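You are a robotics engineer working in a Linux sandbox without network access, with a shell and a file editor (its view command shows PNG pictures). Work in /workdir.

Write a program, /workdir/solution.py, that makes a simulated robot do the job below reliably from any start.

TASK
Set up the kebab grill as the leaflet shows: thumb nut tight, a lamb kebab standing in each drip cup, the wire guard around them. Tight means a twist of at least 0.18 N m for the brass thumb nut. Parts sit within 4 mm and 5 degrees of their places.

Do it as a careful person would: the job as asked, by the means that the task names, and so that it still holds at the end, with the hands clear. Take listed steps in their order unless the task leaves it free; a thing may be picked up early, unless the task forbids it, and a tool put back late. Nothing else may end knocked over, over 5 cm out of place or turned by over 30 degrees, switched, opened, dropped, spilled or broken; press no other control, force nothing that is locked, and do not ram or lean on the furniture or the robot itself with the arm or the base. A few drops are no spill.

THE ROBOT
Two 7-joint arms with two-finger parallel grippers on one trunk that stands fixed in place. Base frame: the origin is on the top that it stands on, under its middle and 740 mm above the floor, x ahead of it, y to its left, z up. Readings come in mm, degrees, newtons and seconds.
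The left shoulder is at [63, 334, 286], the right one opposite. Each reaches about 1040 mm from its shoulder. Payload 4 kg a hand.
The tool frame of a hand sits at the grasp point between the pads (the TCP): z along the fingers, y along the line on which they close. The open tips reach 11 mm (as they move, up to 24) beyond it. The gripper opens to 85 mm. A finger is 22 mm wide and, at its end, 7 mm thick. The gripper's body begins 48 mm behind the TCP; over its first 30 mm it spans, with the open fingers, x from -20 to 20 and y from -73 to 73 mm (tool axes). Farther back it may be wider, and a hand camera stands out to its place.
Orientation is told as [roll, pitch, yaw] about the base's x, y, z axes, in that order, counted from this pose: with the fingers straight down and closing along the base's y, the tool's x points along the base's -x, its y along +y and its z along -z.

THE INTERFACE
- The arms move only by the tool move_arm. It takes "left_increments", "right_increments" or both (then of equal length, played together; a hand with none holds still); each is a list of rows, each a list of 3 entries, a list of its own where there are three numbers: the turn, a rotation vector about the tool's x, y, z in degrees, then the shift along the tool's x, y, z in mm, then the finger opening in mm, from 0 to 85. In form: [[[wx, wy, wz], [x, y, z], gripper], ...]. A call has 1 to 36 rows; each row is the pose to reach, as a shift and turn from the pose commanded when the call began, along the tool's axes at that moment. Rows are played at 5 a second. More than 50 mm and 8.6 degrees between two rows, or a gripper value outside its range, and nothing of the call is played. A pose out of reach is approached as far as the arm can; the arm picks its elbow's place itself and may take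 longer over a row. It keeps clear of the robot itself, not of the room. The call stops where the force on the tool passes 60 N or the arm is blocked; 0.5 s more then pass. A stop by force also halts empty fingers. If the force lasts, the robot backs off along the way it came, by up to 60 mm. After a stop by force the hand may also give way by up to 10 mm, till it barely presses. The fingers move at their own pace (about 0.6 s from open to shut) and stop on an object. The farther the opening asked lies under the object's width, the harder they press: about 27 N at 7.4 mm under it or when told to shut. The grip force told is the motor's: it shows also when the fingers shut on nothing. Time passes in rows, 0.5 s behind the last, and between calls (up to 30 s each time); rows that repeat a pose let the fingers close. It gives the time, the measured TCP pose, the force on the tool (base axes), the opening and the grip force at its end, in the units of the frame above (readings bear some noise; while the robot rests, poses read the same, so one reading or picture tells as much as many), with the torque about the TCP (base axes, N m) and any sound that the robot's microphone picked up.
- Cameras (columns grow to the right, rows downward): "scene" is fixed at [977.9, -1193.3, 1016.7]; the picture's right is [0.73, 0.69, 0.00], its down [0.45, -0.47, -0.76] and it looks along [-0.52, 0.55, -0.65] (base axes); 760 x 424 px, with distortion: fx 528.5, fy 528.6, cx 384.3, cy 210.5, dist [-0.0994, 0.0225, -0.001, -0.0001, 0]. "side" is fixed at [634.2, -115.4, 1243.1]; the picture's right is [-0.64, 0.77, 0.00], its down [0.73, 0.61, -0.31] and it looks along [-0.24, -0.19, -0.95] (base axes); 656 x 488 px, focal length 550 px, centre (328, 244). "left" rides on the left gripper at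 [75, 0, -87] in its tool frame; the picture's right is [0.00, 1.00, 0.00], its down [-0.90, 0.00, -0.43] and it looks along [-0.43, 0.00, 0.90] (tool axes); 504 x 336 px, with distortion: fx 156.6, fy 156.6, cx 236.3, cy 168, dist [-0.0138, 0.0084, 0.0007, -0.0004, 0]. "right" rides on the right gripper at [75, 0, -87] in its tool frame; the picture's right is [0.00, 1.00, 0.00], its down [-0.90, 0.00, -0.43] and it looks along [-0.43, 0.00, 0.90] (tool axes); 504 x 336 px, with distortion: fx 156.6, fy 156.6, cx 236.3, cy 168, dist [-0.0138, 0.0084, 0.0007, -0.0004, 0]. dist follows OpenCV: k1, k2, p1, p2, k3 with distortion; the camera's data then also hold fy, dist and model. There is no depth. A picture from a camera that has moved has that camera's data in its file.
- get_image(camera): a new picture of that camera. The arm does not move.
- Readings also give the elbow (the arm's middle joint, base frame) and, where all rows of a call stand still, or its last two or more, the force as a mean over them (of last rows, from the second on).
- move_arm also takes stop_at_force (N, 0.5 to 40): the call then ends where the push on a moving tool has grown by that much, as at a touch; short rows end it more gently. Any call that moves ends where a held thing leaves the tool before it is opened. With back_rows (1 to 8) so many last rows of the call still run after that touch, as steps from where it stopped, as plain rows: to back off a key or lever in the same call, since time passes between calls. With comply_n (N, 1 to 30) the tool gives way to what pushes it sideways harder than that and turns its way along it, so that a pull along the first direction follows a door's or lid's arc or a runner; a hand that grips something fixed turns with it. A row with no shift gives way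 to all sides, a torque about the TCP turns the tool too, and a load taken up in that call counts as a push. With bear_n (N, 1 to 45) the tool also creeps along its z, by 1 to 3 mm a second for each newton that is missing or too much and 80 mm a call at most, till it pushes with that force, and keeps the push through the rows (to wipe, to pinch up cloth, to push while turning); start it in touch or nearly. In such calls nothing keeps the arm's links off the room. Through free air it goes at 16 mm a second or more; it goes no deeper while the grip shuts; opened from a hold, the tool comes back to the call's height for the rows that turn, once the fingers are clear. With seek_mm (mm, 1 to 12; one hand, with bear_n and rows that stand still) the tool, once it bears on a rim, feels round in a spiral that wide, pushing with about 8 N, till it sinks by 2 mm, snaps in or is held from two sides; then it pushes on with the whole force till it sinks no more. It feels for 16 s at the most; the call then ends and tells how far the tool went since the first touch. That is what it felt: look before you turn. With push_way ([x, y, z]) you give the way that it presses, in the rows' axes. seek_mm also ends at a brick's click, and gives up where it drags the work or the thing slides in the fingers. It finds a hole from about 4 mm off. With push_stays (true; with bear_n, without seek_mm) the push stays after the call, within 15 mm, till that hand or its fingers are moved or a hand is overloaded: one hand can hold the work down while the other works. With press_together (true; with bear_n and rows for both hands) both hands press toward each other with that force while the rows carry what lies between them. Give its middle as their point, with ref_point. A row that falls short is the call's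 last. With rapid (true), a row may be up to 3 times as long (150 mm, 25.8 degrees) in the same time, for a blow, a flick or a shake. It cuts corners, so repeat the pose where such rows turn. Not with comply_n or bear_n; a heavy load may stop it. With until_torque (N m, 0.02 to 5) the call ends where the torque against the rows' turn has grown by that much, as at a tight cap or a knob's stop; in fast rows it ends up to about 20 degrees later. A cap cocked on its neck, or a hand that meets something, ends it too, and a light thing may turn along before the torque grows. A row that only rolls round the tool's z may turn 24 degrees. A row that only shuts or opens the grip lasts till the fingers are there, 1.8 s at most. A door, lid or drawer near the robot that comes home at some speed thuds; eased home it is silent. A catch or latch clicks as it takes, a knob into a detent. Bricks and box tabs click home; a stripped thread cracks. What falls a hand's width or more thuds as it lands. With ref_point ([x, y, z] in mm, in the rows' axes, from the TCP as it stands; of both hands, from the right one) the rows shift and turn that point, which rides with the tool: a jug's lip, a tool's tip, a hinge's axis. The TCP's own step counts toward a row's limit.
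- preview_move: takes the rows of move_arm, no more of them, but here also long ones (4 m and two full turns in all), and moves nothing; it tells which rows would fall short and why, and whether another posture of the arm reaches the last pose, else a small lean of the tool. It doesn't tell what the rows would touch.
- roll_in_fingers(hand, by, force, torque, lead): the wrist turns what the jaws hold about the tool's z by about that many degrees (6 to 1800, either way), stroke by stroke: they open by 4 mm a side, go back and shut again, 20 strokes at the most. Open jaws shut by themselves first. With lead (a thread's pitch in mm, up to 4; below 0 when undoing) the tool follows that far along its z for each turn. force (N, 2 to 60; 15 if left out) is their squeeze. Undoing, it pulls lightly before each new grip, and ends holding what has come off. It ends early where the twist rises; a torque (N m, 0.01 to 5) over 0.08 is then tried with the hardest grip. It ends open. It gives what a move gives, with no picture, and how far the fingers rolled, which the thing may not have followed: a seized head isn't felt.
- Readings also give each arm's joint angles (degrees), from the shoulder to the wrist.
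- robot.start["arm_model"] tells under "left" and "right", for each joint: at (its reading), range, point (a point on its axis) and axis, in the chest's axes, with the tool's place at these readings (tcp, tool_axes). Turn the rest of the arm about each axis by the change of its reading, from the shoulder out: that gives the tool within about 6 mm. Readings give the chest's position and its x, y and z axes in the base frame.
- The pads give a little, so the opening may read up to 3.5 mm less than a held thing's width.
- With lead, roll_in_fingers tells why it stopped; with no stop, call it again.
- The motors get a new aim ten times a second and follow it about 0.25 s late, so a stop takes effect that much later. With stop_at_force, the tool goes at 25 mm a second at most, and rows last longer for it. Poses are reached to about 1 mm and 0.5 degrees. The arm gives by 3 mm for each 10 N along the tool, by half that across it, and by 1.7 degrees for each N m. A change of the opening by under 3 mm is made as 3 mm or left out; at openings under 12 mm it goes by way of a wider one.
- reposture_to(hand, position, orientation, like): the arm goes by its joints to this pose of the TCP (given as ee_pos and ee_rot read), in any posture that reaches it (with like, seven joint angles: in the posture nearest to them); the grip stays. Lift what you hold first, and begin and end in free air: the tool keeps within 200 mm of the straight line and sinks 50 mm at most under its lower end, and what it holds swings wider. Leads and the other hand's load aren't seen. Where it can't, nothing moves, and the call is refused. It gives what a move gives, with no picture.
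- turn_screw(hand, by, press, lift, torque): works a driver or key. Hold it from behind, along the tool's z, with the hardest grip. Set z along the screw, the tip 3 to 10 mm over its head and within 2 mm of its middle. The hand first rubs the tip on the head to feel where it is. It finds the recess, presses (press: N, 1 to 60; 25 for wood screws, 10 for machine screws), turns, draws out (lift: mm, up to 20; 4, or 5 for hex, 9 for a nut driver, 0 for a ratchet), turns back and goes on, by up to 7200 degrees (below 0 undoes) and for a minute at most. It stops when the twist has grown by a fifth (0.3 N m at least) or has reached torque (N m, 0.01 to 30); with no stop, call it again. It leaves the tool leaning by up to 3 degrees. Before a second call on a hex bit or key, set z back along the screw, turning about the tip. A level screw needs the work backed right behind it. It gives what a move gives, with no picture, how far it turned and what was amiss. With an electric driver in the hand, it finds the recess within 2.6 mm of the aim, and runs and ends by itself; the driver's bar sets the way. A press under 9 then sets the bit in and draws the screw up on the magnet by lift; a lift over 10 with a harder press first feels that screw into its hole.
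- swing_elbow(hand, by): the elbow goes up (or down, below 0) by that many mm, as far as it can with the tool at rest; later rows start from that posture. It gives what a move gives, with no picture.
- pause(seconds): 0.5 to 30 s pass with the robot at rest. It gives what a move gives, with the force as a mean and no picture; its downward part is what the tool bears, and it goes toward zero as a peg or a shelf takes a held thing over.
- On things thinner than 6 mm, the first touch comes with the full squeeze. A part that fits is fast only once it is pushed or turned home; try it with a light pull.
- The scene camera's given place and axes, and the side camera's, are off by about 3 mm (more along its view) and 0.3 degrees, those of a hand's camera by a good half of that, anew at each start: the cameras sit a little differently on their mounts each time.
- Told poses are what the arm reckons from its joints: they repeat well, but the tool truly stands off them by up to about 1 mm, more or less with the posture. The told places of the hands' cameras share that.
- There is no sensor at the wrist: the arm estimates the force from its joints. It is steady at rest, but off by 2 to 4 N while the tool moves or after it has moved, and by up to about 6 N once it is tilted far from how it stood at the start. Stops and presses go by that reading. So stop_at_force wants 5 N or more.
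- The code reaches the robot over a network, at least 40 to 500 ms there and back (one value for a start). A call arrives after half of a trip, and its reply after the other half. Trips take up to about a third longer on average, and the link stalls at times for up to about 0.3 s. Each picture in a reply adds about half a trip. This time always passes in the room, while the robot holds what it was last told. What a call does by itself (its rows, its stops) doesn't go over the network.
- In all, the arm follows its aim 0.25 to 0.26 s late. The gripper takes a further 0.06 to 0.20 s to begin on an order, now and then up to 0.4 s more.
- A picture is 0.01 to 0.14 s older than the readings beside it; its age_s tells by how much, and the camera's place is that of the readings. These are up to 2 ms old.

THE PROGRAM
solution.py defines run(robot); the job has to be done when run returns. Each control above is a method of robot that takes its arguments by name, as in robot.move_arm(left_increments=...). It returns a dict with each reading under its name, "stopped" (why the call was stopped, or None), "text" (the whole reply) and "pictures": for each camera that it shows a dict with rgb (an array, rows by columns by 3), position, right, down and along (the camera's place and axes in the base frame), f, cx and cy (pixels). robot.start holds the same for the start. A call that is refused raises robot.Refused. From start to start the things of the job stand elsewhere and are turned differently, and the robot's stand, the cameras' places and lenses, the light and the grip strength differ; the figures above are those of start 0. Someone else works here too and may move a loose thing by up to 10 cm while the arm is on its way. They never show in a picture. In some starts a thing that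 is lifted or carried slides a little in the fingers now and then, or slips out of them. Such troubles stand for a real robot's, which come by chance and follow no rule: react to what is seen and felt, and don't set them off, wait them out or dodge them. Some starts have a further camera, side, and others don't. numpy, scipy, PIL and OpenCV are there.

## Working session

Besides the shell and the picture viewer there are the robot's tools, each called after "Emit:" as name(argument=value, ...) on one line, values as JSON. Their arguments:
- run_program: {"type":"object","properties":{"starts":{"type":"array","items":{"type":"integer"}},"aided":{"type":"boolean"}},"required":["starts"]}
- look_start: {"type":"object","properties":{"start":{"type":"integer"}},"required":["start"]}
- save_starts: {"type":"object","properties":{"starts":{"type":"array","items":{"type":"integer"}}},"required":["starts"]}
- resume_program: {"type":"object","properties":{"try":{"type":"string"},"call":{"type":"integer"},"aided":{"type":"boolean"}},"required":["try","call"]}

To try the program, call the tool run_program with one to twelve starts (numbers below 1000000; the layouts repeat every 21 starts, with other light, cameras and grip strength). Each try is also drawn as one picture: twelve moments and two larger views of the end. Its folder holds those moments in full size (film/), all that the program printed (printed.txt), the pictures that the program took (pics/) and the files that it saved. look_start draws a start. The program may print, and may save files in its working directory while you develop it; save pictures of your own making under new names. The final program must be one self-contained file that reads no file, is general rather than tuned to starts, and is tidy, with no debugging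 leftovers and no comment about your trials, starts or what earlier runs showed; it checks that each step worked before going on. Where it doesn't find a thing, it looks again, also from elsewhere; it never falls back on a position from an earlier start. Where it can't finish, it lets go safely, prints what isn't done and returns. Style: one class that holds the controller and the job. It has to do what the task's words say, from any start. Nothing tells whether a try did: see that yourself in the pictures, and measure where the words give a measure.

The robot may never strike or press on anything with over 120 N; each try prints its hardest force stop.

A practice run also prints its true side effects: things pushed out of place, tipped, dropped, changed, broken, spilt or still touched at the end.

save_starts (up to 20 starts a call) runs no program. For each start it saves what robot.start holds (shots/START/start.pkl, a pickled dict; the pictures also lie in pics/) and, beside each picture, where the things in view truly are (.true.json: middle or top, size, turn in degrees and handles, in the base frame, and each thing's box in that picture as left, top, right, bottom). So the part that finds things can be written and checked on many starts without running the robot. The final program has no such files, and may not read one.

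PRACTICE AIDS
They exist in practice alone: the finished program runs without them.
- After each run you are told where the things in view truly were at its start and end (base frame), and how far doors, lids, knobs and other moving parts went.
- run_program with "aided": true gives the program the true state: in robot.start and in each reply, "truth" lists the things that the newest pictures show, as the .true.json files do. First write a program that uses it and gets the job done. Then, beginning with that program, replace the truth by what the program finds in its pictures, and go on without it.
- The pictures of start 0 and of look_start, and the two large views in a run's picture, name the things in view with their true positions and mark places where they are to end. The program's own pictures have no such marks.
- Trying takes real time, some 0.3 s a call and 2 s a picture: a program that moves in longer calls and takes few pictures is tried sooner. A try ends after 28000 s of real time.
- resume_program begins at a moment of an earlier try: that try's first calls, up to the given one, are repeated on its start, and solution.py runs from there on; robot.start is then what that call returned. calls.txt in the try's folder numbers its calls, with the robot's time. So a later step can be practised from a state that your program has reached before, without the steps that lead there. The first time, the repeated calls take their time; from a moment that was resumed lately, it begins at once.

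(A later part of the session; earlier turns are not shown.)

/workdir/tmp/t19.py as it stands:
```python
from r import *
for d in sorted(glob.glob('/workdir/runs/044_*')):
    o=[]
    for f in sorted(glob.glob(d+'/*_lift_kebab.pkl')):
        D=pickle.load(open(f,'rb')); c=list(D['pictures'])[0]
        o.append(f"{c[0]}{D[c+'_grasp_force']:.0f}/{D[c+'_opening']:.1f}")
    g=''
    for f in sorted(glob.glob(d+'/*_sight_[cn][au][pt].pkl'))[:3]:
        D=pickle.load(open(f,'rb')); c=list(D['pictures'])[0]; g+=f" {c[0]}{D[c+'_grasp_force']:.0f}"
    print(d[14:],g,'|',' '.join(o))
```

```bash
cd /workdir; for d in runs/046_*; do echo "== $d"; grep -E '!!|-- |RELAY|ODD|END' $d/log.txt | grep -v 'no way' | cut -c1-210 | grep -v 'choose \(cup\|cap\|ring\|tube\|nut\)' | tail -40; done | cut -c1-200 | head -220; sed -i 's/044_/046_/' tmp/t19.py; cd tmp; python t19.py
```

```text
== runs/046_start107
[18|2] track 2 [ 303.6 -290.7    0. ] 1.3 went 61.7 !! MOVED
[230|47] -- set_down 36 tube[ 129.7 -510.     1.1]/0
[592|51] lower height 6.5 op 12.0 F [-0.2, 0.5, 0.4] stop stopped in row 7 (right hand !! HIGH
[1204|111] -- search [ 305.7 -291.1    0. ] 132 fallen [] missing []
[1252|114] END ring:0 tube:0 cap:0 nut:0 cup:0 kebab:0 guard:0
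== runs/046_start110
[1153|89] -- search [244.8   0.1   0. ] 122 fallen [] missing []
[1203|92] END ring:0 tube:0 cap:0 nut:0 cup:0 kebab:0 guard:0
== runs/046_start120
[20|2] track 2 [ 345.9 -296.8    0. ] -0.1 went 6.4 !! MOVED
[1153|86] -- search [ 345.5 -299.     0. ] 122 fallen [] missing []
[1225|93] END ring:0 tube:0 cap:0 nut:0 cup:0 kebab:0 guard:0
== runs/046_start126
[1305|91] -- search [ 245.2 -248.9    0. ] 122 fallen [] missing []
[1372|94] END ring:0 tube:0 cap:0 nut:0 cup:0 kebab:0 guard:0
== runs/046_start127
[20|2] track 2 [ 296.5 -302.7    0. ] -0.1 went 5.4 !! MOVED
[308|21] lower height 3.4 op 27.6 F [-0.4, 0.8, 0.8] stop stopped in row 8 (right hand !! HIGH
[1309|92] -- search [ 295.4 -299.     0. ] 122 fallen [] missing []
[1344|97] !! follow raised RuntimeError('the right hand was stopped on its way (stopped in row 7 (right hand): the held thing left the tool; the commanded pose is now the measured one)')
[1348|97] -- unload 125 guard[335.7 -26.4  45.7]/0
[1396|101] -- search [335.2 -26.5 119.7] 137 fallen [] missing ['guard']
[1453|106] -- search [ 325.6 -599.6    0. ] 151 fallen [] missing ['guard']
[1493|110] -- search [324.6   0.7   0. ] 161 fallen [] missing ['guard']
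[1510|111] -- search [ 325.3 -299.5    0. ] 165 fallen [] missing ['guard']
[1527|113] -- search [ 324.1 -899.9    0. ] 169 fallen [] missing ['guard']
[1541|114] -- search [324.1 300.1   0. ] 173 fallen [] missing ['guard']
[1558|115] -- search [  54.1 -599.9    0. ] 177 fallen [] missing ['guard']
[1581|116] -- search [54.7  0.   0. ] 181 fallen [] missing ['guard']
[1619|118] -- search [  54.7 -300.     0. ] 187 fallen [] missing ['guard']
[1641|120] -- search [  54.7 -898.4    0. ] 191 fallen [] missing ['guard']
[1684|123] -- search [ 54.7 301.6   0. ] 195 fallen [] missing ['guard']
[1684|123] !! work raised RuntimeError('the guard is not to be had')
[1689|123] END ring:0 tube:0 cap:0 nut:0 cup:0 kebab:0 guard:1
== runs/046_start128
[221|27] -- set_down 32 tube[ 129.7 -510.9    0.3]/0
[570|32] lower height 5.2 op 12.0 F [1.0, 0.4, 2.7] stop stopped in row 9 (right hand) !! HIGH
[1250|91] -- search [ 243.5 -292.2    0. ] 124 fallen [] missing []
[1310|94] END ring:0 tube:0 cap:0 nut:0 cup:0 kebab:0 guard:0
== runs/046_start129
[266|24] !! take raised RuntimeError('the fingers did not get hold of the cap')
[308|36] -- search [ 165.1 -103.    17. ] 45 fallen ['cap[ 157.1 -171.7   10.2]/3'] missing []
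[744|44] !! take raised RuntimeError('the cup slipped out')
[746|44] -- unload 66 cup[ 245.6 -103.5   20. ]/0
[800|60] -- search [ 245.6 -103.5   37. ] 74 fallen ['cup[ 253.  -103.8   10.3]/4'] missing []
[975|71] !! take raised RuntimeError('the kebab slipped out')
[977|71] -- unload 92 kebab[308.8 366.   45. ]/0
[990|73] -- search [308.9 366.2 135. ] 97 fallen [] missing []
[1338|116] -- search [195.3 150.    0. ] 150 fallen [] missing []
[1387|119] lower height 8.0 op 3.2 F [-2.1, 1.5, -4.4] stop stopped in row 9 (left hand) !! HIGH
[1417|119] END ring:0 tube:0 cap:0 nut:0 cup:0 kebab:0 guard:0
== runs/046_start130
[496|27] lower height 6.2 op 12.0 F [-2.2, -2.2, -1.0] stop stopped in row 9 (right ha !! HIGH
[617|33] lower height 3.3 op 12.0 F [-1.7, -0.9, 1.8] stop stopped in row 11 (right ha !! HIGH
[1012|73] !! take raised RuntimeError('the kebab slipped out')
[1016|73] -- unload 106 kebab[ 422.  -134.3   45. ]/0
[1031|75] -- search [ 421.9 -134.6  135. ] 112 fallen [] missing ['kebab']
[1156|97] -- search [ 373.  -592.4    0. ] 137 fallen [] missing ['kebab']
[1190|104] -- search [372.8   7.6   0. ] 147 fallen [] missing ['kebab']
[1208|105] -- search [ 373.1 -292.4    0. ] 151 fallen [] missing []
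[1215|107] !! examine raised RuntimeError('the kebab is not where it was seen')
[1238|109] -- search [ 254.9 -365.6  100. ] 158 fallen [] missing ['kebab']
[1282|122] -- search [ 372.7 -892.6    0. ] 168 fallen [] missing ['kebab']
[1294|124] -- search [372.7 307.4   0. ] 172 fallen [] missing ['kebab']
[1343|132] -- search [ 102.7 -592.6    0. ] 182 fallen [] missing ['kebab']
[1371|134] -- search [102.3   8.4   0. ] 188 fallen [] missing ['kebab']
[1402|138] -- search [ 103.4 -292.3    0. ] 194 fallen [] missing ['kebab']
[1433|149] -- search [ 104.  -892.3    0. ] 201 fallen [] missing ['kebab']
[1466|152] -- search [104.  307.7   0. ] 205 fallen [] missing ['kebab']
[1466|152] !! work raised RuntimeError('the kebab is not to be had')
[1470|152] END ring:0 tube:0 cap:0 nut:0 cup:0 kebab:1 guard:1
== runs/046_start131
[26|2] track 2 [180.7  10.3   0. ] -4.8 went 70.9 !! MOVED
[1552|106] -- search [179.4  10.4   0. ] 129 fallen [] missing []
[1582|107] !! take raised RuntimeError('the guard slipped out')
[1585|107] -- unload 131 guard[254.4 489.9  10.9]/0
[1596|108] -- search [254.  489.4  84.9] 135 fallen [] missing []
[1650|110] END ring:0 tube:0 cap:0 nut:0 cup:0 kebab:0 guard:0
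== runs/046_start132
[239|25] -- set_down 32 tube[ 106.2 -620.5   -0.2]/1
[356|28] !! take raised RuntimeError('the fingers did not get hold of the nut')
[392|38] -- search [ 384.3 -623.1   18. ] 49 fallen ['nut[ 364.2 -682.4    9.5]/2'] missing []
[685|41] lower height 4.8 op 12.0 F [-2.4, -0.3, 1.1] stop stopped in row 9 (right han !! HIGH
[696|41] lower height 3.3 op 12.0 F [-1.4, -1.3, 3.1] stop stopped in row 4 (right han !! HIGH
[706|41] lower height 6.1 op 12.0 F [-1.0, -1.3, 1.5] stop stopped in row 8 (right han !! HIGH
[964|51] !! take raised RuntimeError('the cup slipped out')
[967|51] -- unload 75 cup[ 376.  -552.5   20. ]/0
[1011|67] -- search [ 375.9 -552.5   37. ] 82 fallen ['cup[ 315.9 -560.7   39.9]/134'] missing []
[1054|80] -- set_down 84 cup[ 315.5 -605.1   34.1]/80
[1094|94] -- search [ 307.1 -619.6   37. ] 91 fallen ['cup[ 321.4 -585.1   10.2]/2'] missing []
[1650|143] -- search [ 246.1 -300.8    0. ] 152 fallen [] missing []
[1715|146] END ring:0 tube:0 cap:0 nut:0 cup:0 kebab:0 guard:0
== runs/046_start133
[206|26] -- set_down 32 tube[ 293.5 -778.3   26.6]/1
[211|26] !! examine raised RuntimeError('the tube is not where it was seen')
[218|28] -- search [ 294.1 -777.2   65. ] 37 fallen [] missing []
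[250|30] -- set_down 39 tube[ 293.6 -779.1    0.3]/1
[795|45] !! examine raised RuntimeError('the cup is not where it was seen')
[828|62] -- search [ 424.6 -627.5   27. ] 78 fallen ['cup[ 362.2 -587.4   10.8]/6'] missing []
[1243|113] -- search [ 296.5 -300.8    0. ] 140 fallen [] missing []
[1312|119] END ring:0 tube:0 cap:0 nut:0 cup:0 kebab:0 guard:0
== runs/046_start134
[310|24] lower height 21.1 op 48.0 F [1.2, -0.7, 0.5] stop stopped in row 9 (right hand !! HIGH
[662|28] lower height 5.5 op 12.4 F [1.1, 1.8, -0.3] stop stopped in row 9 (right hand !! HIGH
[1402|80] -- search [ 246.1 -299.4    0. ] 122 fallen [] missing []
[1464|83] END ring:0 tube:0 cap:0 nut:0 cup:0 kebab:0 guard:0
046_start107  r42 r42 r43 | r20/13.2 r19/13.2 r21/13.2 l18/13.2 r21/13.2 r22/12.8 r20/13.2
046_start110  l43 r44 r44 | l14/13.2 l15/13.2 l15/13.2 l16/13.2 l15/13.2 l16/13.2 l15/13.2
046_start120  r42 r42 r41 | r13/13.1 r14/13.1 r15/13.1 r14/13.1 r15/13.1 r15/13.1 r15/13.1
046_start126  r45 r45 r45 | r14/13.3 l15/13.3 r15/13.3 l15/13.3 r16/13.3 l16/13.3 r16/13.3
046_start127  r35 r35 r35 | r34/12.4 r21/11.6 r35/12.8 r35/12.4 r22/12.4 r20/11.6 r35/12.8
046_start128  r37 r37 r37 | r12/13.2 l12/13.2 r12/13.2 l12/13.2 r12/13.2 l12/13.2 r12/13.2
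046_start129  l25 l25 r25 | l15/13.2 l14/13.2 l14/13.2 l15/13.2 l14/13.2 l14/13.2 l15/13.2
046_start130  r25 r25 r25 | r13/13.3 r15/13.3 r14/13.3 r14/13.3 r14/13.3 r14/13.3
046_start131  l35 r38 r36 | l11/13.2 l12/13.2 l12/13.2 l12/13.2 l12/13.2 l12/13.2 l13/13.2
046_start132  r28 r28 r28 | r18/13.2 l28/12.8 r28/12.8 l28/13.2 r28/12.8 l28/12.4 r27/12.4
046_start133  r31 r31 r31 | r18/13.2 r18/13.2 r18/13.2 r17/13.2 r18/13.2 r19/13.2 r18/13.2
046_start134  r38 r39 r39 | r17/13.2 l19/13.2 r19/13.2 l17/13.2 r19/13.2 l19/13.2 r18/13.2
```

View /workdir/runs/046_start127/film.png

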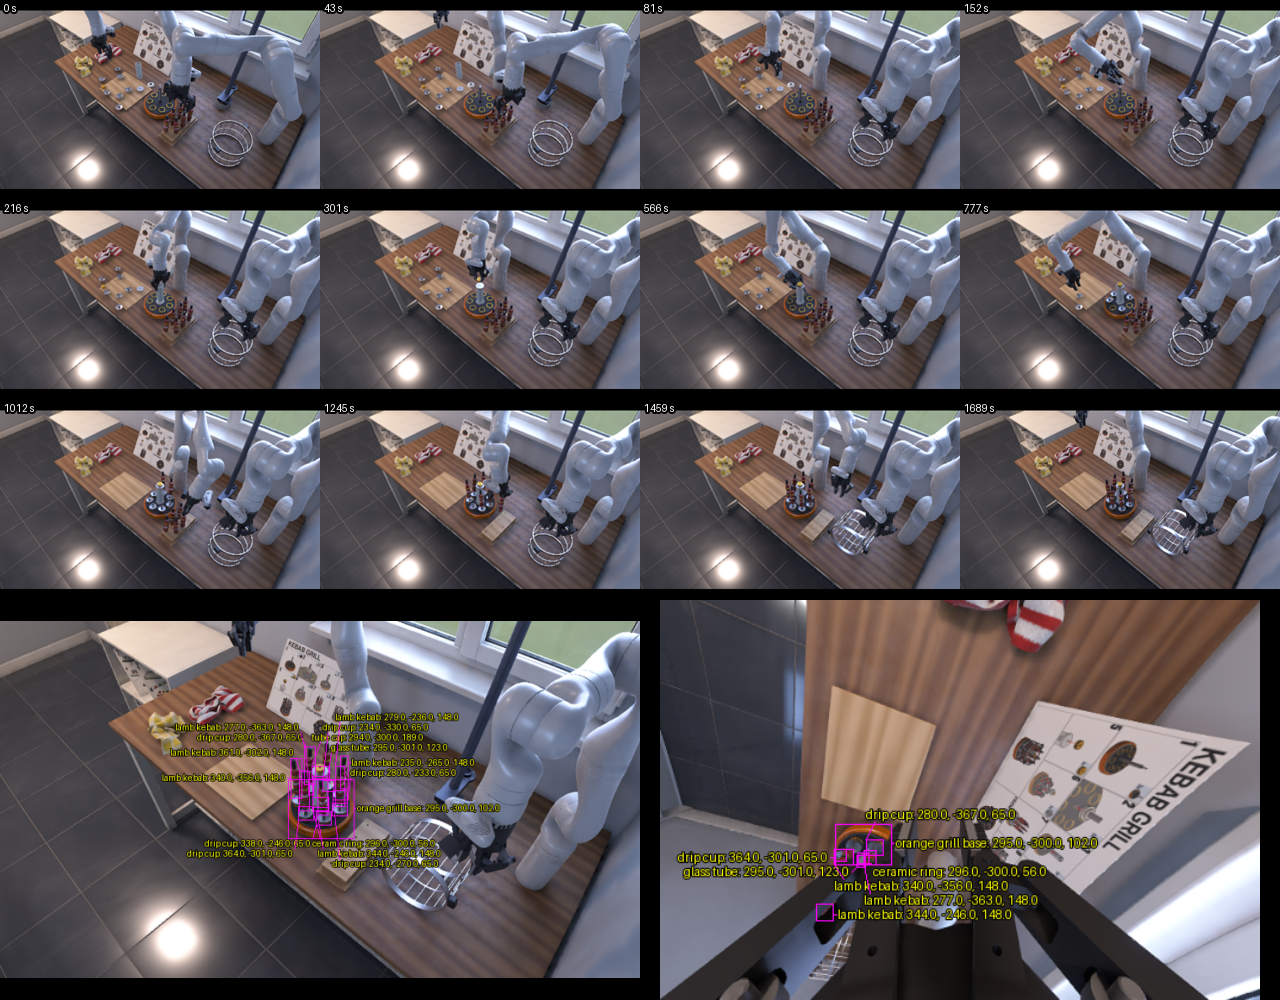

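View /workdir/runs/046_start130/film.png

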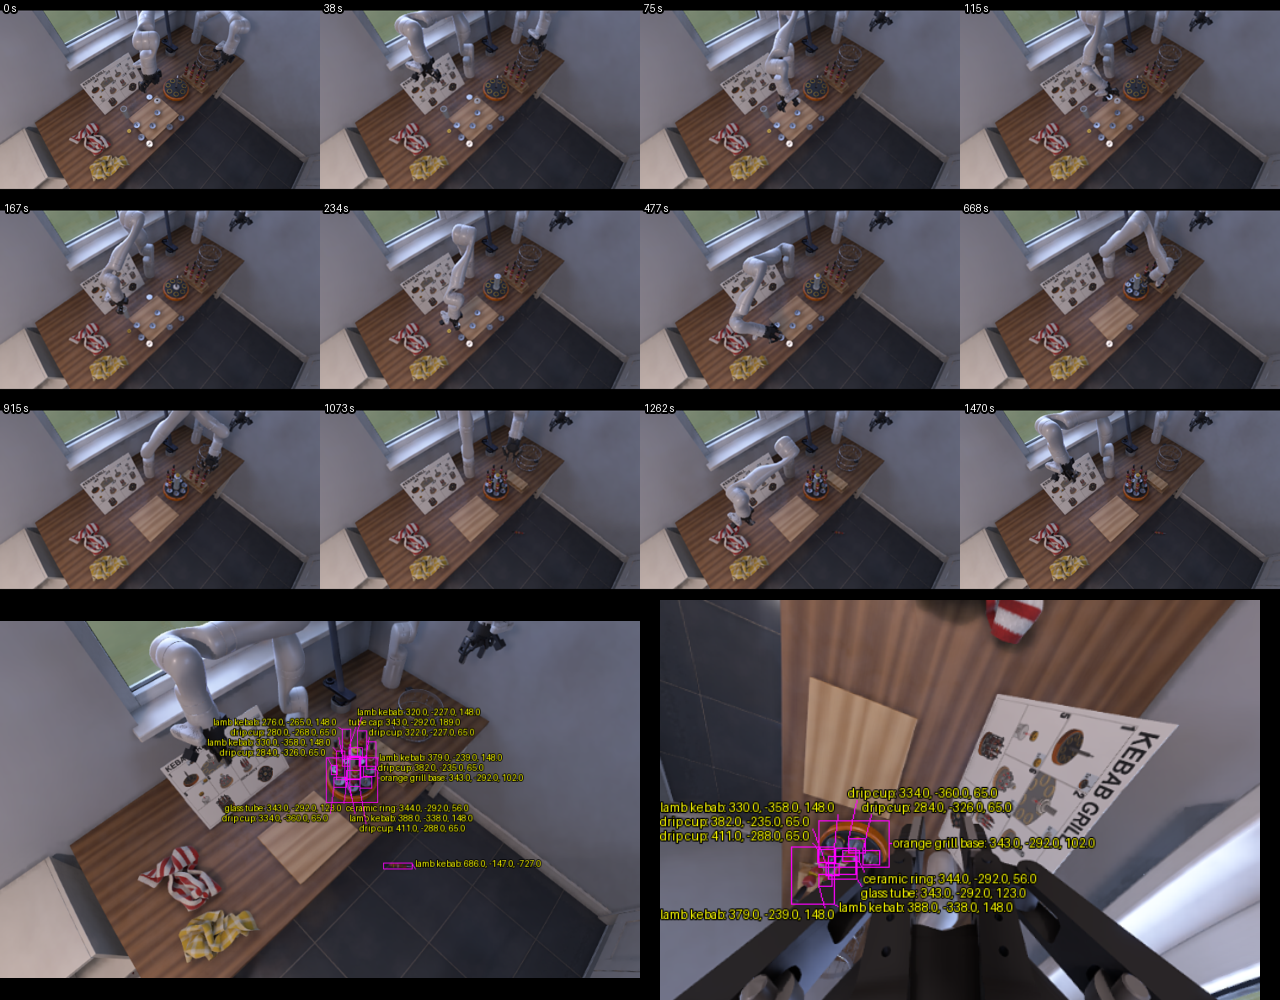

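```bash
cd /workdir; grep -n -A14 'search \[ 295.4' runs/046_start127/log.txt | cut -c1-250; grep -B8 -A6 'slipped out' runs/046_start130/log.txt | cut -c1-250; cat tmp/show.py; cat tmp/r.py; cat dev/src/5_zfallen.py dev/src/6_scene.py
```

```text
207:[1309|92] -- search [ 295.4 -299.     0. ] 122 fallen [] missing []
208-[1309|93] wander 10
209-[1309|93] == choose guard[287.  187.2   0.5]/1 seat None right score 15.7 lean 1>0 
210-[1323|94] examine [123] guard[285.9 185.9   0. ]/0 moved [-1.1 -1.3 -0.5] [64.]
211-[1323|96] wander 8
212-[1329|96] examine [123, 124] guard[286.3 186.4   0. ]/0 moved [0.4 0.5 0. ] [64. 59.]
213-[1341|97] hold 125 foot moved [-1.4  2.6 -2.9] turned [-0.3 -0.4 -0. ] 44  
214-[1341|97] take ok op 4.4 F [0.2, -0.1, -3.5] stop 
215-[1344|97] !! follow raised RuntimeError('the right hand was stopped on its way (stopped in row 7 (right hand): the held thing left the tool; the commanded pose is now the measured one)')
216-[1348|97] -- unload 125 guard[335.7 -26.4  45.7]/0
217-[1358|98] track 126 [ 294.3 -299.2    0. ] -0.4 went 1.3 
218-[1363|98] track 130 [ 294.7 -300.8    0. ] -0.1 went 1.9 
219-[1368|99] lean 3.4 score 10.9 
220-[1368|99] seated 131 kebab[ 233.  -330.7   58. ]/3 [0. 0. 0.] [65.] 
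221-[1373|99] track 132 [ 295.  -300.6    0. ] 0.1 went 0.6 
[984|70] lower height -0.4 op 13.3 F [-4.0, -1.5, 0.9] stop stopped in row 6 (right han 
[984|72] hold 102 foot moved [-0.5  0.1  0.3] turned [-0.  -0.2  0. ] 17 score 35 
[989|72] track 103 [ 343.1 -292.7    0. ] 4.4 went 0.7 
[993|72] lean 3.1 score 12.4 
[993|72] seated 104 kebab[ 390.5 -342.9   58. ]/3 [0. 0. 0.] [63.] 
[993|72] == choose kebab[ 421.3 -132.7   10. ]/0 seat 1 right score 16.1 lean 15>15 
[999|73] examine [105] kebab[ 420.7 -135.7   10. ]/0 moved [-0.6 -3.   0. ] [65.]
[1001|73] examine [105, 106] kebab[ 422.  -135.5   10. ]/0 moved [1.3 0.1 0. ] [64. 67.]
[1012|73] !! take raised RuntimeError('the kebab slipped out')
[1016|73] -- unload 106 kebab[ 422.  -134.3   45. ]/0
[1024|74] track 107 [ 343.2 -292.     0. ] 4.2 went 1.0 
[1027|74] track 111 [ 343.3 -292.4    0. ] 4.4 went 0.7 
[1031|74] lean 2.8 score 12.9 
[1031|74] seated 112 kebab[ 334.  -359.7   58. ]/3 [0. 0. 0.] [64.] 
[1031|75] -- search [ 421.9 -134.6  135. ] 112 fallen [] missing ['kebab']
from r import *
r=sys.argv[1]; ns=[int(a) for a in sys.argv[2:]]
sc=1.5 if len(ns)<=4 else 1
sheet([cv2.resize(L(r,n)[1].rgb.astype(np.uint8),None,fx=sc,fy=sc,interpolation=cv2.INTER_CUBIC) for n in ns],2 if len(ns)<=4 else 3,labels=ns)
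import sys,pickle,glob,json,time,copy
sys.path.insert(0,'/workdir/dev')
from grill import *
import grill
np.set_printoptions(precision=1,suppress=True,linewidth=220)
KIND={'ceramic ring':'ring','glass tube':'tube','tube cap':'cap','drip cup':'cup','lamb kebab':'kebab'}
def rundir(r): return glob.glob(f'/workdir/runs/{r}*')[0] if not r.startswith('/') else r
def path(r,n): return glob.glob(f'{rundir(r)}/{n:03d}_*.pkl')[0]
def load(f):
    """state and view as at that picture"""
    d=pickle.load(open(f,'rb')); A=KebabGrill.__new__(KebabGrill); A.__dict__.update(d['state']); A.now=d
    if isinstance(A.board,Item): A.board=A.frame(A.board.middle,A.spin(A.board.yaw))
    A.__dict__.setdefault("rack",None); A.__dict__.setdefault("unknown",[]); A.__dict__.setdefault("misses",[]); A.__dict__.setdefault("doubt",None); A.__dict__.setdefault("tried",[])
    for p in A.parts: vars(p).setdefault('fallen',False); vars(p).setdefault('seat',None)
    c,p=list(d['pictures'].items())[0]; v=A.view_of(p,c); v.truth=d.get('truth'); v.file=f
    return A,v
def L(r,n): return load(path(r,n))
def crop(A,v,c,half=32,sc=4):
    u=A.project(v,np.array(c,float))
    im=cv2.getRectSubPix(np.ascontiguousarray(v.rgb),(2*half+1,2*half+1),tuple(map(float,u)))
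    return cv2.resize(im,None,fx=sc,fy=sc,interpolation=cv2.INTER_CUBIC).clip(0,255).astype(np.uint8)
def draw(A,v,kind,pose,half=32,sc=4,marks=True):
    c=pose[:3,3]+pose[:3,2]*SHAPES[kind][-1][2]/2; im=crop(A,v,c,half,sc); u=A.project(v,c); m=MARKS[kind]
    for r,z in [(r,z) for r,z,w in m.rims]*marks:
        px=(A.project(v,A.apply(pose,r*A.flat(np.arange(0,360,20.))+z*UP))-u+half+.5)*sc-.5
        for p in px: cv2.circle(im,tuple(np.round(p).astype(int).tolist()),1,(0,255,0),-1)
    return im
def sheet(ims,cols,out='/workdir/tmp/a.png',labels=None):
    h=max(i.shape[0] for i in ims); w=max(i.shape[1] for i in ims); W=np.zeros((h*-(-len(ims)//cols),w*cols,3),np.uint8)
    for k,i in enumerate(ims):
        y,x=k//cols*h,k%cols*w; W[y:y+i.shape[0],x:x+i.shape[1]]=i
        if labels: cv2.putText(W,str(labels[k]),(x+3,y+14),0,.45,(255,255,0),1)
    cv2.imwrite(out,W[...,::-1])
def tilt(P): return np.degrees(np.arccos(np.clip(P[2,2],-1,1)))

    # ---------------------------------------------------------------- finding what has fallen

    def outline(self, view, kind, poses, soft=0.):
        """How well the edges and the hole of a small part show at each of the poses, whichever way up it lies."""
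        local = (np.linalg.inv(view.pose) @ poses).astype(np.float32)
        eye = np.linalg.inv(local)[:, None, :3, 3]
        points, steps = [], []
        for radius, low, high in SHAPES[kind]:
            rim = radius * self.flat(np.linspace(0., 360., int(6 + .8 * radius), endpoint=False)) + 0 * eye
            graze = np.degrees(np.arccos(np.minimum(radius / np.hypot(eye[..., 0], eye[..., 1]), 1.)))
            heights = np.linspace(low, high, 5)[1:-1, None] * UP
            points += [rim + low * UP, rim + high * UP]
            points += [radius * self.flat(self.bearing(eye) + side * graze) + heights for side in (-1, 1)]
            steps += 2 * [np.cross(UP, rim) * 2 * np.pi / rim.shape[1]]
            steps += 2 * [0 * (eye + heights) + (high - low) / 3 * UP]
        points, steps = (np.concatenate(rows, axis=1).astype(np.float32) for rows in (points, steps))
        rays, shown = eye - points, True
        nearest = -np.sum((points * rays)[..., :2], -1) / (np.sum(rays[..., :2] ** 2, -1) + 1e-6)
        for radius, low, high in SHAPES[kind]:
            crossings = [(z - points[..., 2]) / (rays[..., 2] + 1e-9) for z in (low + .3, high - .3)]
            enter, leave = np.sort(crossings, axis=0)
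            passing = points + np.clip(nearest, np.maximum(enter, 0), leave)[..., None] * rays
            shown &= (leave <= 0) | (np.hypot(passing[..., 0], passing[..., 1]) > radius - .3)
        pixels = self.lens(view, self.apply(local, points))
        tangents = self.lens(view, self.apply(local, points + steps / 10)) - pixels
        weights = shown * np.linalg.norm(tangents, axis=-1)
        edges = (weights * self.along(view, pixels, tangents, soft)).sum(axis=1) / (weights.sum(axis=1) + 1e-6)
        height, inner, outer, _ = MARKS[kind].hole
        face, around = (eye[..., 2:] > height / 2) * height * UP, self.flat(np.arange(0., 360., 45.))
        hole, wall = (self.sample(self.hue(view, 'light'), self.lens(view, self.apply(local, radius * around + face)))
                      for radius in (inner, outer))
        square = (eye[:, 0, 2] - height / 2) / np.linalg.norm(eye[:, 0], axis=1)
        share = .2 * np.clip(2 * (square if kind == 'cup' else abs(square)) - .4, 0, 1)
        sunk = self.sunk(poses, self.part_points(kind), -3.)
        return ((edges + share * np.tanh((wall - hole) / .3).mean(axis=1)) / (1 + .8 * share)
                - .04 * np.clip(sunk - .7, 0, 10) - .01 * np.clip(-sunk - 2, 0, 10))

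    def stripes(self, view, kind, poses, soft=0.):
        """How well a kebab shows from the side at each of the poses: its meat, slices, handle and steel tip."""
        foot, axis = poses[:, None, :3, 3], poses[:, None, :3, 2]
        across = np.cross(axis, view.pose[:3, 3] - foot)
        across /= np.linalg.norm(across, axis=-1, keepdims=True)

        def seen(stuff, heights, sides, bulge=0.):
            height, side = (grid.reshape(-1, 1) for grid in np.meshgrid(heights, sides))
            points = foot + height * axis + side * across + bulge * np.cross(across, axis)
            return self.sample(self.hue(view, stuff) if stuff else self.in_sight(view), self.project(view, points))

        tip, cubes = np.linspace(3., 27., 5), (np.r_[CUBES - 4, CUBES + 4], [-7., 0., 7.], 9.)
        gain = 1 / (.4 + .6 * seen(None, *cubes).mean(axis=1))
        meat = gain * (seen('meat', *cubes).mean(axis=1) - seen('meat', CUBES, [-17., 17.]).mean(axis=1) / 2)
        slices = (seen('green', [59., 62.], [-6., 0., 6.], 12.)
                  + np.clip(2 * seen('brass', [117., 120.], [-6., 0., 6.], 12.) - .4, 0, 1)).mean(axis=1) / 2
        handle = seen('black', np.linspace(152., 176., 5), [-3., 3.]).mean(axis=1)
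        steel = np.tanh((seen('steel', tip, [0., 0.]) - seen('steel', tip, [-5., 5.])) / .3).mean(axis=1)
        sunk, aloft = self.sunk(poses, self.part_points(kind), -np.inf), -self.sunk(poses, self.part_points(kind), 15.)
        shows = (.35 * meat + .2 * gain * slices + .1 * handle + .15 * steel
                 + .3 * self.match(view, kind, poses, soft) * np.clip(3 * meat, 0, 1))
        return (shows * np.minimum(.6 + 4 * slices, 1)
                - .015 * np.clip(sunk - .7, 0, 6) - .008 * np.clip(aloft - 20, 0, 40))

    def lying(self, kind, middles, axes):
        """Poses of a part with its middle and its axis as given."""
        return self.frame(middles - SHAPES[kind][-1][2] / 2 * axes, self.turn(self.swing(UP, axes)))

    def fit_anyhow(self, views, kind, point, keep):
        """The best pose of a part about a point, whichever way it lies, and how well it shows."""
        measure, chance = self.stripes if kind == 'kebab' else self.outline, np.random.default_rng(0)
        count, lowest, scatter = (240, -.5, 6.) if kind == 'kebab' else (40, -1., 4.)
        rises = np.linspace(1., lowest, count)[:, None]
        axes = (self.flat(137.5 * np.arange(count)) * np.sqrt(1 - rises ** 2) + rises * UP)[:, None]
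        offsets = chance.normal(0., scatter, (count, 30, 3))
        offsets += (kind == 'kebab') * chance.uniform(-45., 45., (count, 30, 1)) * axes
        poses = self.lying(kind, point + offsets, axes + 0 * offsets)
        scores = sum(measure(view, kind, poses.reshape(-1, 4, 4), 1.5) for view in views).reshape(count, -1)
        guesses = [poses[index, scores[index].argmax()] for index in np.argsort(-scores.max(axis=1))[:keep]]
        shift, lean = (5., 7.) if kind == 'kebab' else (3., 14.)
        fits = [self.refit(views, kind, guess, shift, lean, measure) for guess in guesses]
        pose, score = max(fits, key=lambda fit: fit[1])
        flipped = self.lying(kind, pose[:3, 3] + SHAPES[kind][-1][2] / 2 * pose[:3, 2], -pose[:3, 2])
        fits = sorted([(pose, score), self.refit(views, kind, flipped, 3., 6., measure)], key=lambda fit: fit[0][2, 2])
        pose, score = max(fits, key=lambda fit: fit[1])
        if kind == 'nut' and abs(pose[2, 2]) > .85:
            pose = fits[not self.collared(views, fits[1][0])][0]
        if kind == 'kebab':
            return pose, score
        brass = self.brassy(views, kind, pose)
        return pose, score - (max(.7 - brass, 0.) / 2 if kind == 'nut' else 1.5 * max(brass - .08, 0.))

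    def collared(self, views, pose):
        """Whether the nut's hole stands out of its upper face, as it does when the nut lies upside down."""
        rim, rises = SHAPES['nut'][1][0] * self.flat(np.arange(0., 360., 12.)) + 16 * UP, np.arange(-3., 9., .5)

        def face(view, _, poses, soft):
            pixels = self.project(view, self.apply(poses, rim))
            return self.along(view, pixels, np.roll(pixels, 1, axis=1) - np.roll(pixels, -1, axis=1), soft).mean(axis=1)

        axis = self.apply(self.refit(views, 'nut', pose, 2., 3., face)[0], (16 + rises[:, None]) * UP)
        shades = sum(self.sample(self.blur(self.hue(view, 'light'), 1.), self.project(view, axis)) for view in views)
        return rises[shades.argmin()] > 2.7

    def brassy(self, views, kind, pose):
        """The share of brass inside the outline of a supposed part; an empty seat looks much like a cup or the nut."""
        radius, low, high = max(SHAPES[kind])
        rings = np.multiply.outer([.55, .7, .85], radius * self.flat(np.arange(0., 360., 20.))).reshape(-1, 3)
        points = self.apply(pose, rings + (low + high) / 2 * UP)
        return np.mean([self.sample(self.hue(view, 'brass'), self.project(view, points))
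                        > np.median(self.hue(view, 'brass')) + .15 for view in views])

    def unhidden(self, view):
        """The picture with the known kebabs blotted out."""
        blots = np.zeros(view.rgb.shape[:2], np.uint8)
        for part in self.parts:
            for radius, low, high in SHAPES['kebab'][1:] * (part.kind == 'kebab'):
                around = (radius + 2.5) * self.flat(np.arange(0., 360., 30.))
                pixels = self.project(view, self.apply(part.pose, np.r_[around + low * UP, around + (high + 2) * UP]))
                if np.sum(pixels[:, 0] > -99) > 12:
                    cv2.fillConvexPoly(blots, cv2.convexHull(pixels[pixels[:, 0] > -99].round().astype(np.int32)), 1)
        return Item(**{name: getattr(view, name) for name in ('camera', 'pose', 'focal', 'centre', 'dist')},
                    rgb=np.where(blots[..., None], np.median(view.rgb, axis=(0, 1)), view.rgb),
                    sight=self.in_sight(view) * (1 - cv2.dilate(blots, np.ones((3, 3)))))

    def suspects(self, kind, views, grid):
        """Spots where something like a missing part lies, the likeliest first."""
        views = [self.unhidden(view) for view in views]
        if kind == 'kebab':
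            heights = np.array([20., 45., 70., 100., 130.])
            scores = [self.blur(self.mosaic(views, grid + height * UP, 'meat') ** 2, 3.) for height in heights]
            return self.peaks(np.max(scores, axis=0), grid + heights[np.argmax(scores, axis=0), None] * UP, .03, 4)
        points = grid + (self.floor(grid) + (12. if kind == 'nut' else 17.))[..., None] * UP
        radius, stuff, sign = (14.5, 'brass', 1.) if kind == 'nut' else (23.5, 'warmth', -1.)
        scores = self.disc_map(views, points, radius, stuff, sign)
        for stuff, sign in ((stuff, sign), ('steel', 2.5 * (kind != 'nut'))):
            image = sign * self.mosaic(views, points, stuff)
            blobs = cv2.morphologyEx(self.blur(image, radius / 12), cv2.MORPH_TOPHAT,
                                     np.ones((int(radius * .7) | 1,) * 2))
            scores += .3 * np.tanh(blobs / (.15 if sign < 2 else 2.))
        for part in self.parts:
            scores[np.linalg.norm((grid - self.middle(part))[..., :2], axis=-1) < 22] = 0.
        return self.peaks(scores, points, .3, 6)

    # ---------------------------------------------------------------- knowing the scene

    def find_grill(self, views):
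        """Spot the base from afar, then find its seats from above."""
        for _ in range(3):
            self.grill = self.spot_grill(views)[0]
            self.area = self.area or (self.grill[0] - 150, self.grill[1] - 560, self.grill[1] + 560)
            above = self.look(self.grill + PLATE_Z * UP, 340., heading=0.)
            if above:
                rough = self.spot_grill(above, self.grill, 160.)[0]
                self.grill, self.front, shows = self.fit_seats(above, [15., 15., 15.], rough)
                if shows > 1.4:
                    return
            for hand in HANDS:
                self.rest(hand)
            views = [self.snap(camera) for camera in self.robot.start['pictures']]
            self.area = None
        raise RuntimeError('the base of the grill was not found')

    def check_camera(self, hand):
        """Calibrate a hand's camera over the seats; once more if the base is moved meanwhile."""
        for _ in range(3):
            offset, views = (self.grill - self.shoulder[hand]) * [1, 1, 0], []
            radius, azimuth = np.linalg.norm(offset), self.bearing(offset)
            spot = self.shoulder[hand] * [1, 1, 0] + np.clip(radius, 270, 580) * self.flat(azimuth) + 255 * UP
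            for spin in (-120, -40, 40, 120) if radius < 760 else ():
                if self.travel(hand, self.frame(spot, self.facing(azimuth + spin))):
                    views.append(self.snap(hand))
                    if self.track(views[-1:]) > 12:
                        break
            else:
                return self.calibrate(hand, views) if len(views) > 2 else None

    def survey(self):
        """Look over the top on both sides of the grill and note all loose parts."""
        views = []
        for index, y in enumerate((-490., -330., -170., 170., 330., 490.)[::1 if self.busy == 'right' else -1]):
            for x in (-70., 110.)[::(-1) ** index]:
                views += self.look(self.grill + [x, y, 0.], 350., heading=0.)
        grid = self.grid(self.grill + [-260, -660, 0], self.grill + [270, 660, 0])
        self.board = self.find_board(views, grid)
        tall = self.view_rack(self.find_kebabs(views, grid)) + self.find_guard(views, grid)
        small = self.find_small(views, grid, [part.pose[:3, 3] for part in tall])
        self.note(tall + small + self.find_tube(views, grid))
        self.track(self.look(self.grill + PLATE_Z * UP, 340., heading=0.))
        self.unknown = []
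        self.hunt(views, grid)

    def look_round(self, point):
        """Pictures from four spots round a point, for tall things hide each other."""
        spots = point * [1, 1, 0] + np.array([[-45, -75, 0], [45, -75, 0], [45, 75, 0], [-45, 75, 0]])
        return [view for spot in spots for view in self.look(spot, 350., heading=0.)]

    def view_rack(self, kebabs):
        """All the kebabs that stand in the rack with the given ones."""
        if not kebabs:
            return []
        feet = np.array([part.pose[:3, 3] for part in sorted(kebabs, key=lambda part: -part.score)])
        feet = feet[np.linalg.norm(feet - feet[0], axis=1) < 200]
        middle = (feet.min(axis=0) + feet.max(axis=0)) / 2
        views = self.look_round(middle)
        return self.in_rack(self.find_kebabs(views, self.grid(middle - 170, middle + 170)) if views else kebabs)

    def in_rack(self, kebabs):
        """Those of the kebabs that stand in a hole. If many of them don't, it is the rack that is elsewhere."""
        def holes(part):
            return np.linalg.norm(self.apply(self.rack, HOLES) - part.pose[:3, 3] * [1, 1, 0], axis=1).min() < 18

        if len(kebabs) > 1 and (self.rack is None or sum(not holes(part) for part in kebabs) > 1):
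            self.rack = self.fit_rack(kebabs)
        return [part for part in kebabs if self.rack is None or holes(part)]

    def note(self, found):
        """Add parts to the scene, the clearest first, unless enough of their kind or another one is there."""
        for part in sorted(found, key=lambda part: -part.score):
            if self.missing(part.kind) and self.apart(part, self.parts):
                self.parts.append(part)
                x, y, _ = self.middle(part)
                self.area = (min(self.area[0], x), min(self.area[1], y), max(self.area[2], y))

    def search(self, point):
        """Look round a point: follow the base, strike out what is gone and hunt for what is missing."""
        views, grid = self.look_round(point), self.grid(point - 280, point + 280)
        if self.track(views) > 3:
            self.track(self.look(self.grill + PLATE_Z * UP, 340., heading=0.))
        for part in sorted(self.parts, key=lambda part: part.kind != 'kebab'):
            middle = self.middle(part)
            seen = [view for view in self.witnesses(views, middle) if self.sights(view, middle) > .3]
            if len(seen) > 1 and not self.still_there(part, seen):
                self.forget(part)
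        if self.missing('kebab') and views:
            self.note(self.in_rack(self.find_kebabs(views, grid)))
        for kind, find in (('tube', self.find_tube), ('guard', self.find_guard)):
            self.note(find(views, grid) if self.missing(kind) else [])
        self.hunt(views, grid)

    def still_there(self, part, views):
        """Whether pictures from afar show a part where it is taken to be; if not, a close one decides."""
        kind = part.kind
        covered = kind == 'cup' and any(other.kind == 'kebab' and other.placed and other.seat == part.seat
                                        for other in self.parts)
        if part.placed and (covered or kind not in ('cup', 'kebab')) or self.appears(part, views):
            return True
        if part.placed:
            return self.seated(part)
        close = self.look(self.top(part), 260., slant=20. * (kind == 'kebab'))
        return not close or self.appears(part, close)

    def appears(self, part, views):
        if part.kind == 'kebab' and self.stands('kebab', part.pose):
            upright = self.shifted(self.frame(part.pose[:3, 3]), 180 * (part.pose[:3, 2] - UP))
            return self.fit_handle(views, upright)[1] > .5
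        pose = self.fit(views, part.kind, part.pose, 2 * np.eye(6)[:2], .7, 6, 48)[0]
        return max(self.shows([view], part.kind, pose) for view in views) > (.5 if part.placed else .33)

    def hunt(self, views, grid):
        """Find the small parts and the kebabs that are missing, whichever way they lie."""
        for kinds in (('kebab',), ('cup', 'cap', 'ring'), ('nut',)):
            spots = self.suspects(kinds[0], views, grid) if views and any(map(self.missing, kinds)) else []
            guesses = [self.guess(kinds, self.witnesses(views, spot, 3 + (kinds == ('kebab',))), spot, 3)
                       for spot in spots if self.witnesses(views, spot) and abs(spot[0] - self.grill[0]) < 320
                       and self.distance(spot[None, None], self.fixed_posts()) > -10]
            guesses = [part for part in guesses if part.score > .2 and self.apart(part, self.parts)]
            found, centre = [], grid.mean(axis=(0, 1))
            guesses.sort(key=lambda part: np.linalg.norm(self.middle(part) - centre) / 1500 - part.score)
            for rough in guesses[:4]:
                if any(map(self.missing, kinds)) and self.apart(rough, found):
                    found.append(self.inspect(kinds, rough))
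                    self.note([part for part in found[-1:] if part.score > .5])
            self.note([part for part in found if part.score > .33])

    def guess(self, kinds, views, point, keep):
        views = [self.unhidden(view) for view in views] if kinds == ('kebab',) else views
        fits = [self.part(kind, *self.fit_anyhow(views, kind, point, keep)) for kind in kinds if self.missing(kind)]
        return max(fits, key=lambda part: part.score)

    def inspect(self, kinds, rough):
        """A roughly known part as it shows from three sides."""
        point = self.middle(rough)
        distance, slant = (260., 25. + 15 * (rough.pose[2, 2] > .7)) if rough.kind == 'kebab' else (190., 25.)
        self.parts.append(rough)
        try:
            views = [view for side in (0., 120., 240.) for view in self.look(point, distance, slant=slant, side=side)]
        finally:
            self.forget(rough)
        part = self.guess(kinds, views, point, 5) if len(views) > 1 else rough
        part.fallen = True
        return part

    def apart(self, part, others):
        return all(np.linalg.norm(self.middle(part) - self.middle(other)) > 22 for other in others)

    @staticmethod
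    def middle(part):
        return part.pose[:3, 3] + SHAPES[part.kind][-1][2] / 2 * part.pose[:3, 2]

    def top(self, part):
        return self.middle(part) + max(part.pose[2, 2] * SHAPES[part.kind][-1][2] / 2, 10.) * UP

    def wanted(self, kind):
        """How many parts of a kind are still to be placed."""
        placed = sum(part.placed and part.kind == kind for part in self.parts)
        return (SEATS if kind in ('cup', 'kebab') else 1) - placed

    def loose(self, kind):
        parts = [part for part in self.parts if part.kind == kind and not part.placed]
        return sorted(parts, key=lambda part: -part.score)

    def beside(self, point):
        """The loose parts close to a point, the nearest first."""
        def away(part):
            return np.linalg.norm(self.middle(part) - point)

        return sorted((part for part in self.parts if not part.placed and away(part) < 70), key=away)

    def missing(self, kind):
        return self.wanted(kind) > len(self.loose(kind))

    def forget(self, part):
        self.parts = [other for other in self.parts if other is not part]
        self.cups = {seat: cup for seat, cup in self.cups.items() if cup is not part}

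    def examine(self, part, views):
        """Fit a part anew in close pictures; they have to show it."""
        kind = part.kind
        if kind != 'tube' and not self.stands(kind, part.pose):
            part.pose = self.fit(views, kind, part.pose, np.diag([1.5, 1.5, 0., 0., 0., 1.5])[[0, 1, 5]], .5)[0]
            shows = self.shows(views, kind, part.pose) > .22
        elif kind == 'kebab':
            part.pose, score = self.fit_handle(views, part.pose)
            shows = score > .45
        else:
            if kind == 'guard':
                part.pose = self.fit_guard(views, part.pose, 3.)[0]
            else:
                part.pose = self.refit(views, kind, part.pose, 3., 2. if kind == 'tube' else 12.)[0]
            if part.pose[2, 2] > .9:
                self.level(part, views)
            needed = [.3 if view.pose[:3, 2] @ part.pose[:3, 2] < -.85 else .15 for view in views]
            shows = all(self.shows([view], kind, part.pose) > least for view, least in zip(views, needed))
        if not shows:
            raise RuntimeError(f'the {kind} is not where it was seen')

    def shows(self, views, kind, pose):
        return sum(self.measure(kind, pose)(view, kind, pose[None], .7)[0] for view in views) / len(views)

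    def level(self, part, views):
        """Take a part to stand flat, unless the pictures clearly have it leaning on something."""
        pose = self.nudged(part.pose, MARKS[part.kind].rims[0][1], np.r_[0., 0., 0., self.swing(part.pose[:3, 2], UP)])
        radius = SHAPES[part.kind][0][0]
        floors = {float(self.floor(pose[:3, 3], grow)) for grow in (-radius - 2, radius + 8 * (part.kind == 'cap') + 2)}
        guesses = [self.shifted(pose, (floor - pose[2, 3]) * UP) for floor in floors]
        flats = [self.fit(views, part.kind, guess, np.eye(6)[:2] * 2, 0., 8, 48)[0] for guess in guesses]
        flat = max(flats, key=lambda flat: self.shows(views, part.kind, flat))
        doubt = .3 if part.kind in ('tube', 'guard') else .12 if len(floors) == 1 and not part.fallen else .06
        doubt += .04 * max(self.sunk(part.pose[None], self.part_points(part.kind), -3.)[0] - 1.5, 0.)
        if self.shows(views, part.kind, flat) > self.shows(views, part.kind, part.pose) - doubt:
            part.pose = flat
```

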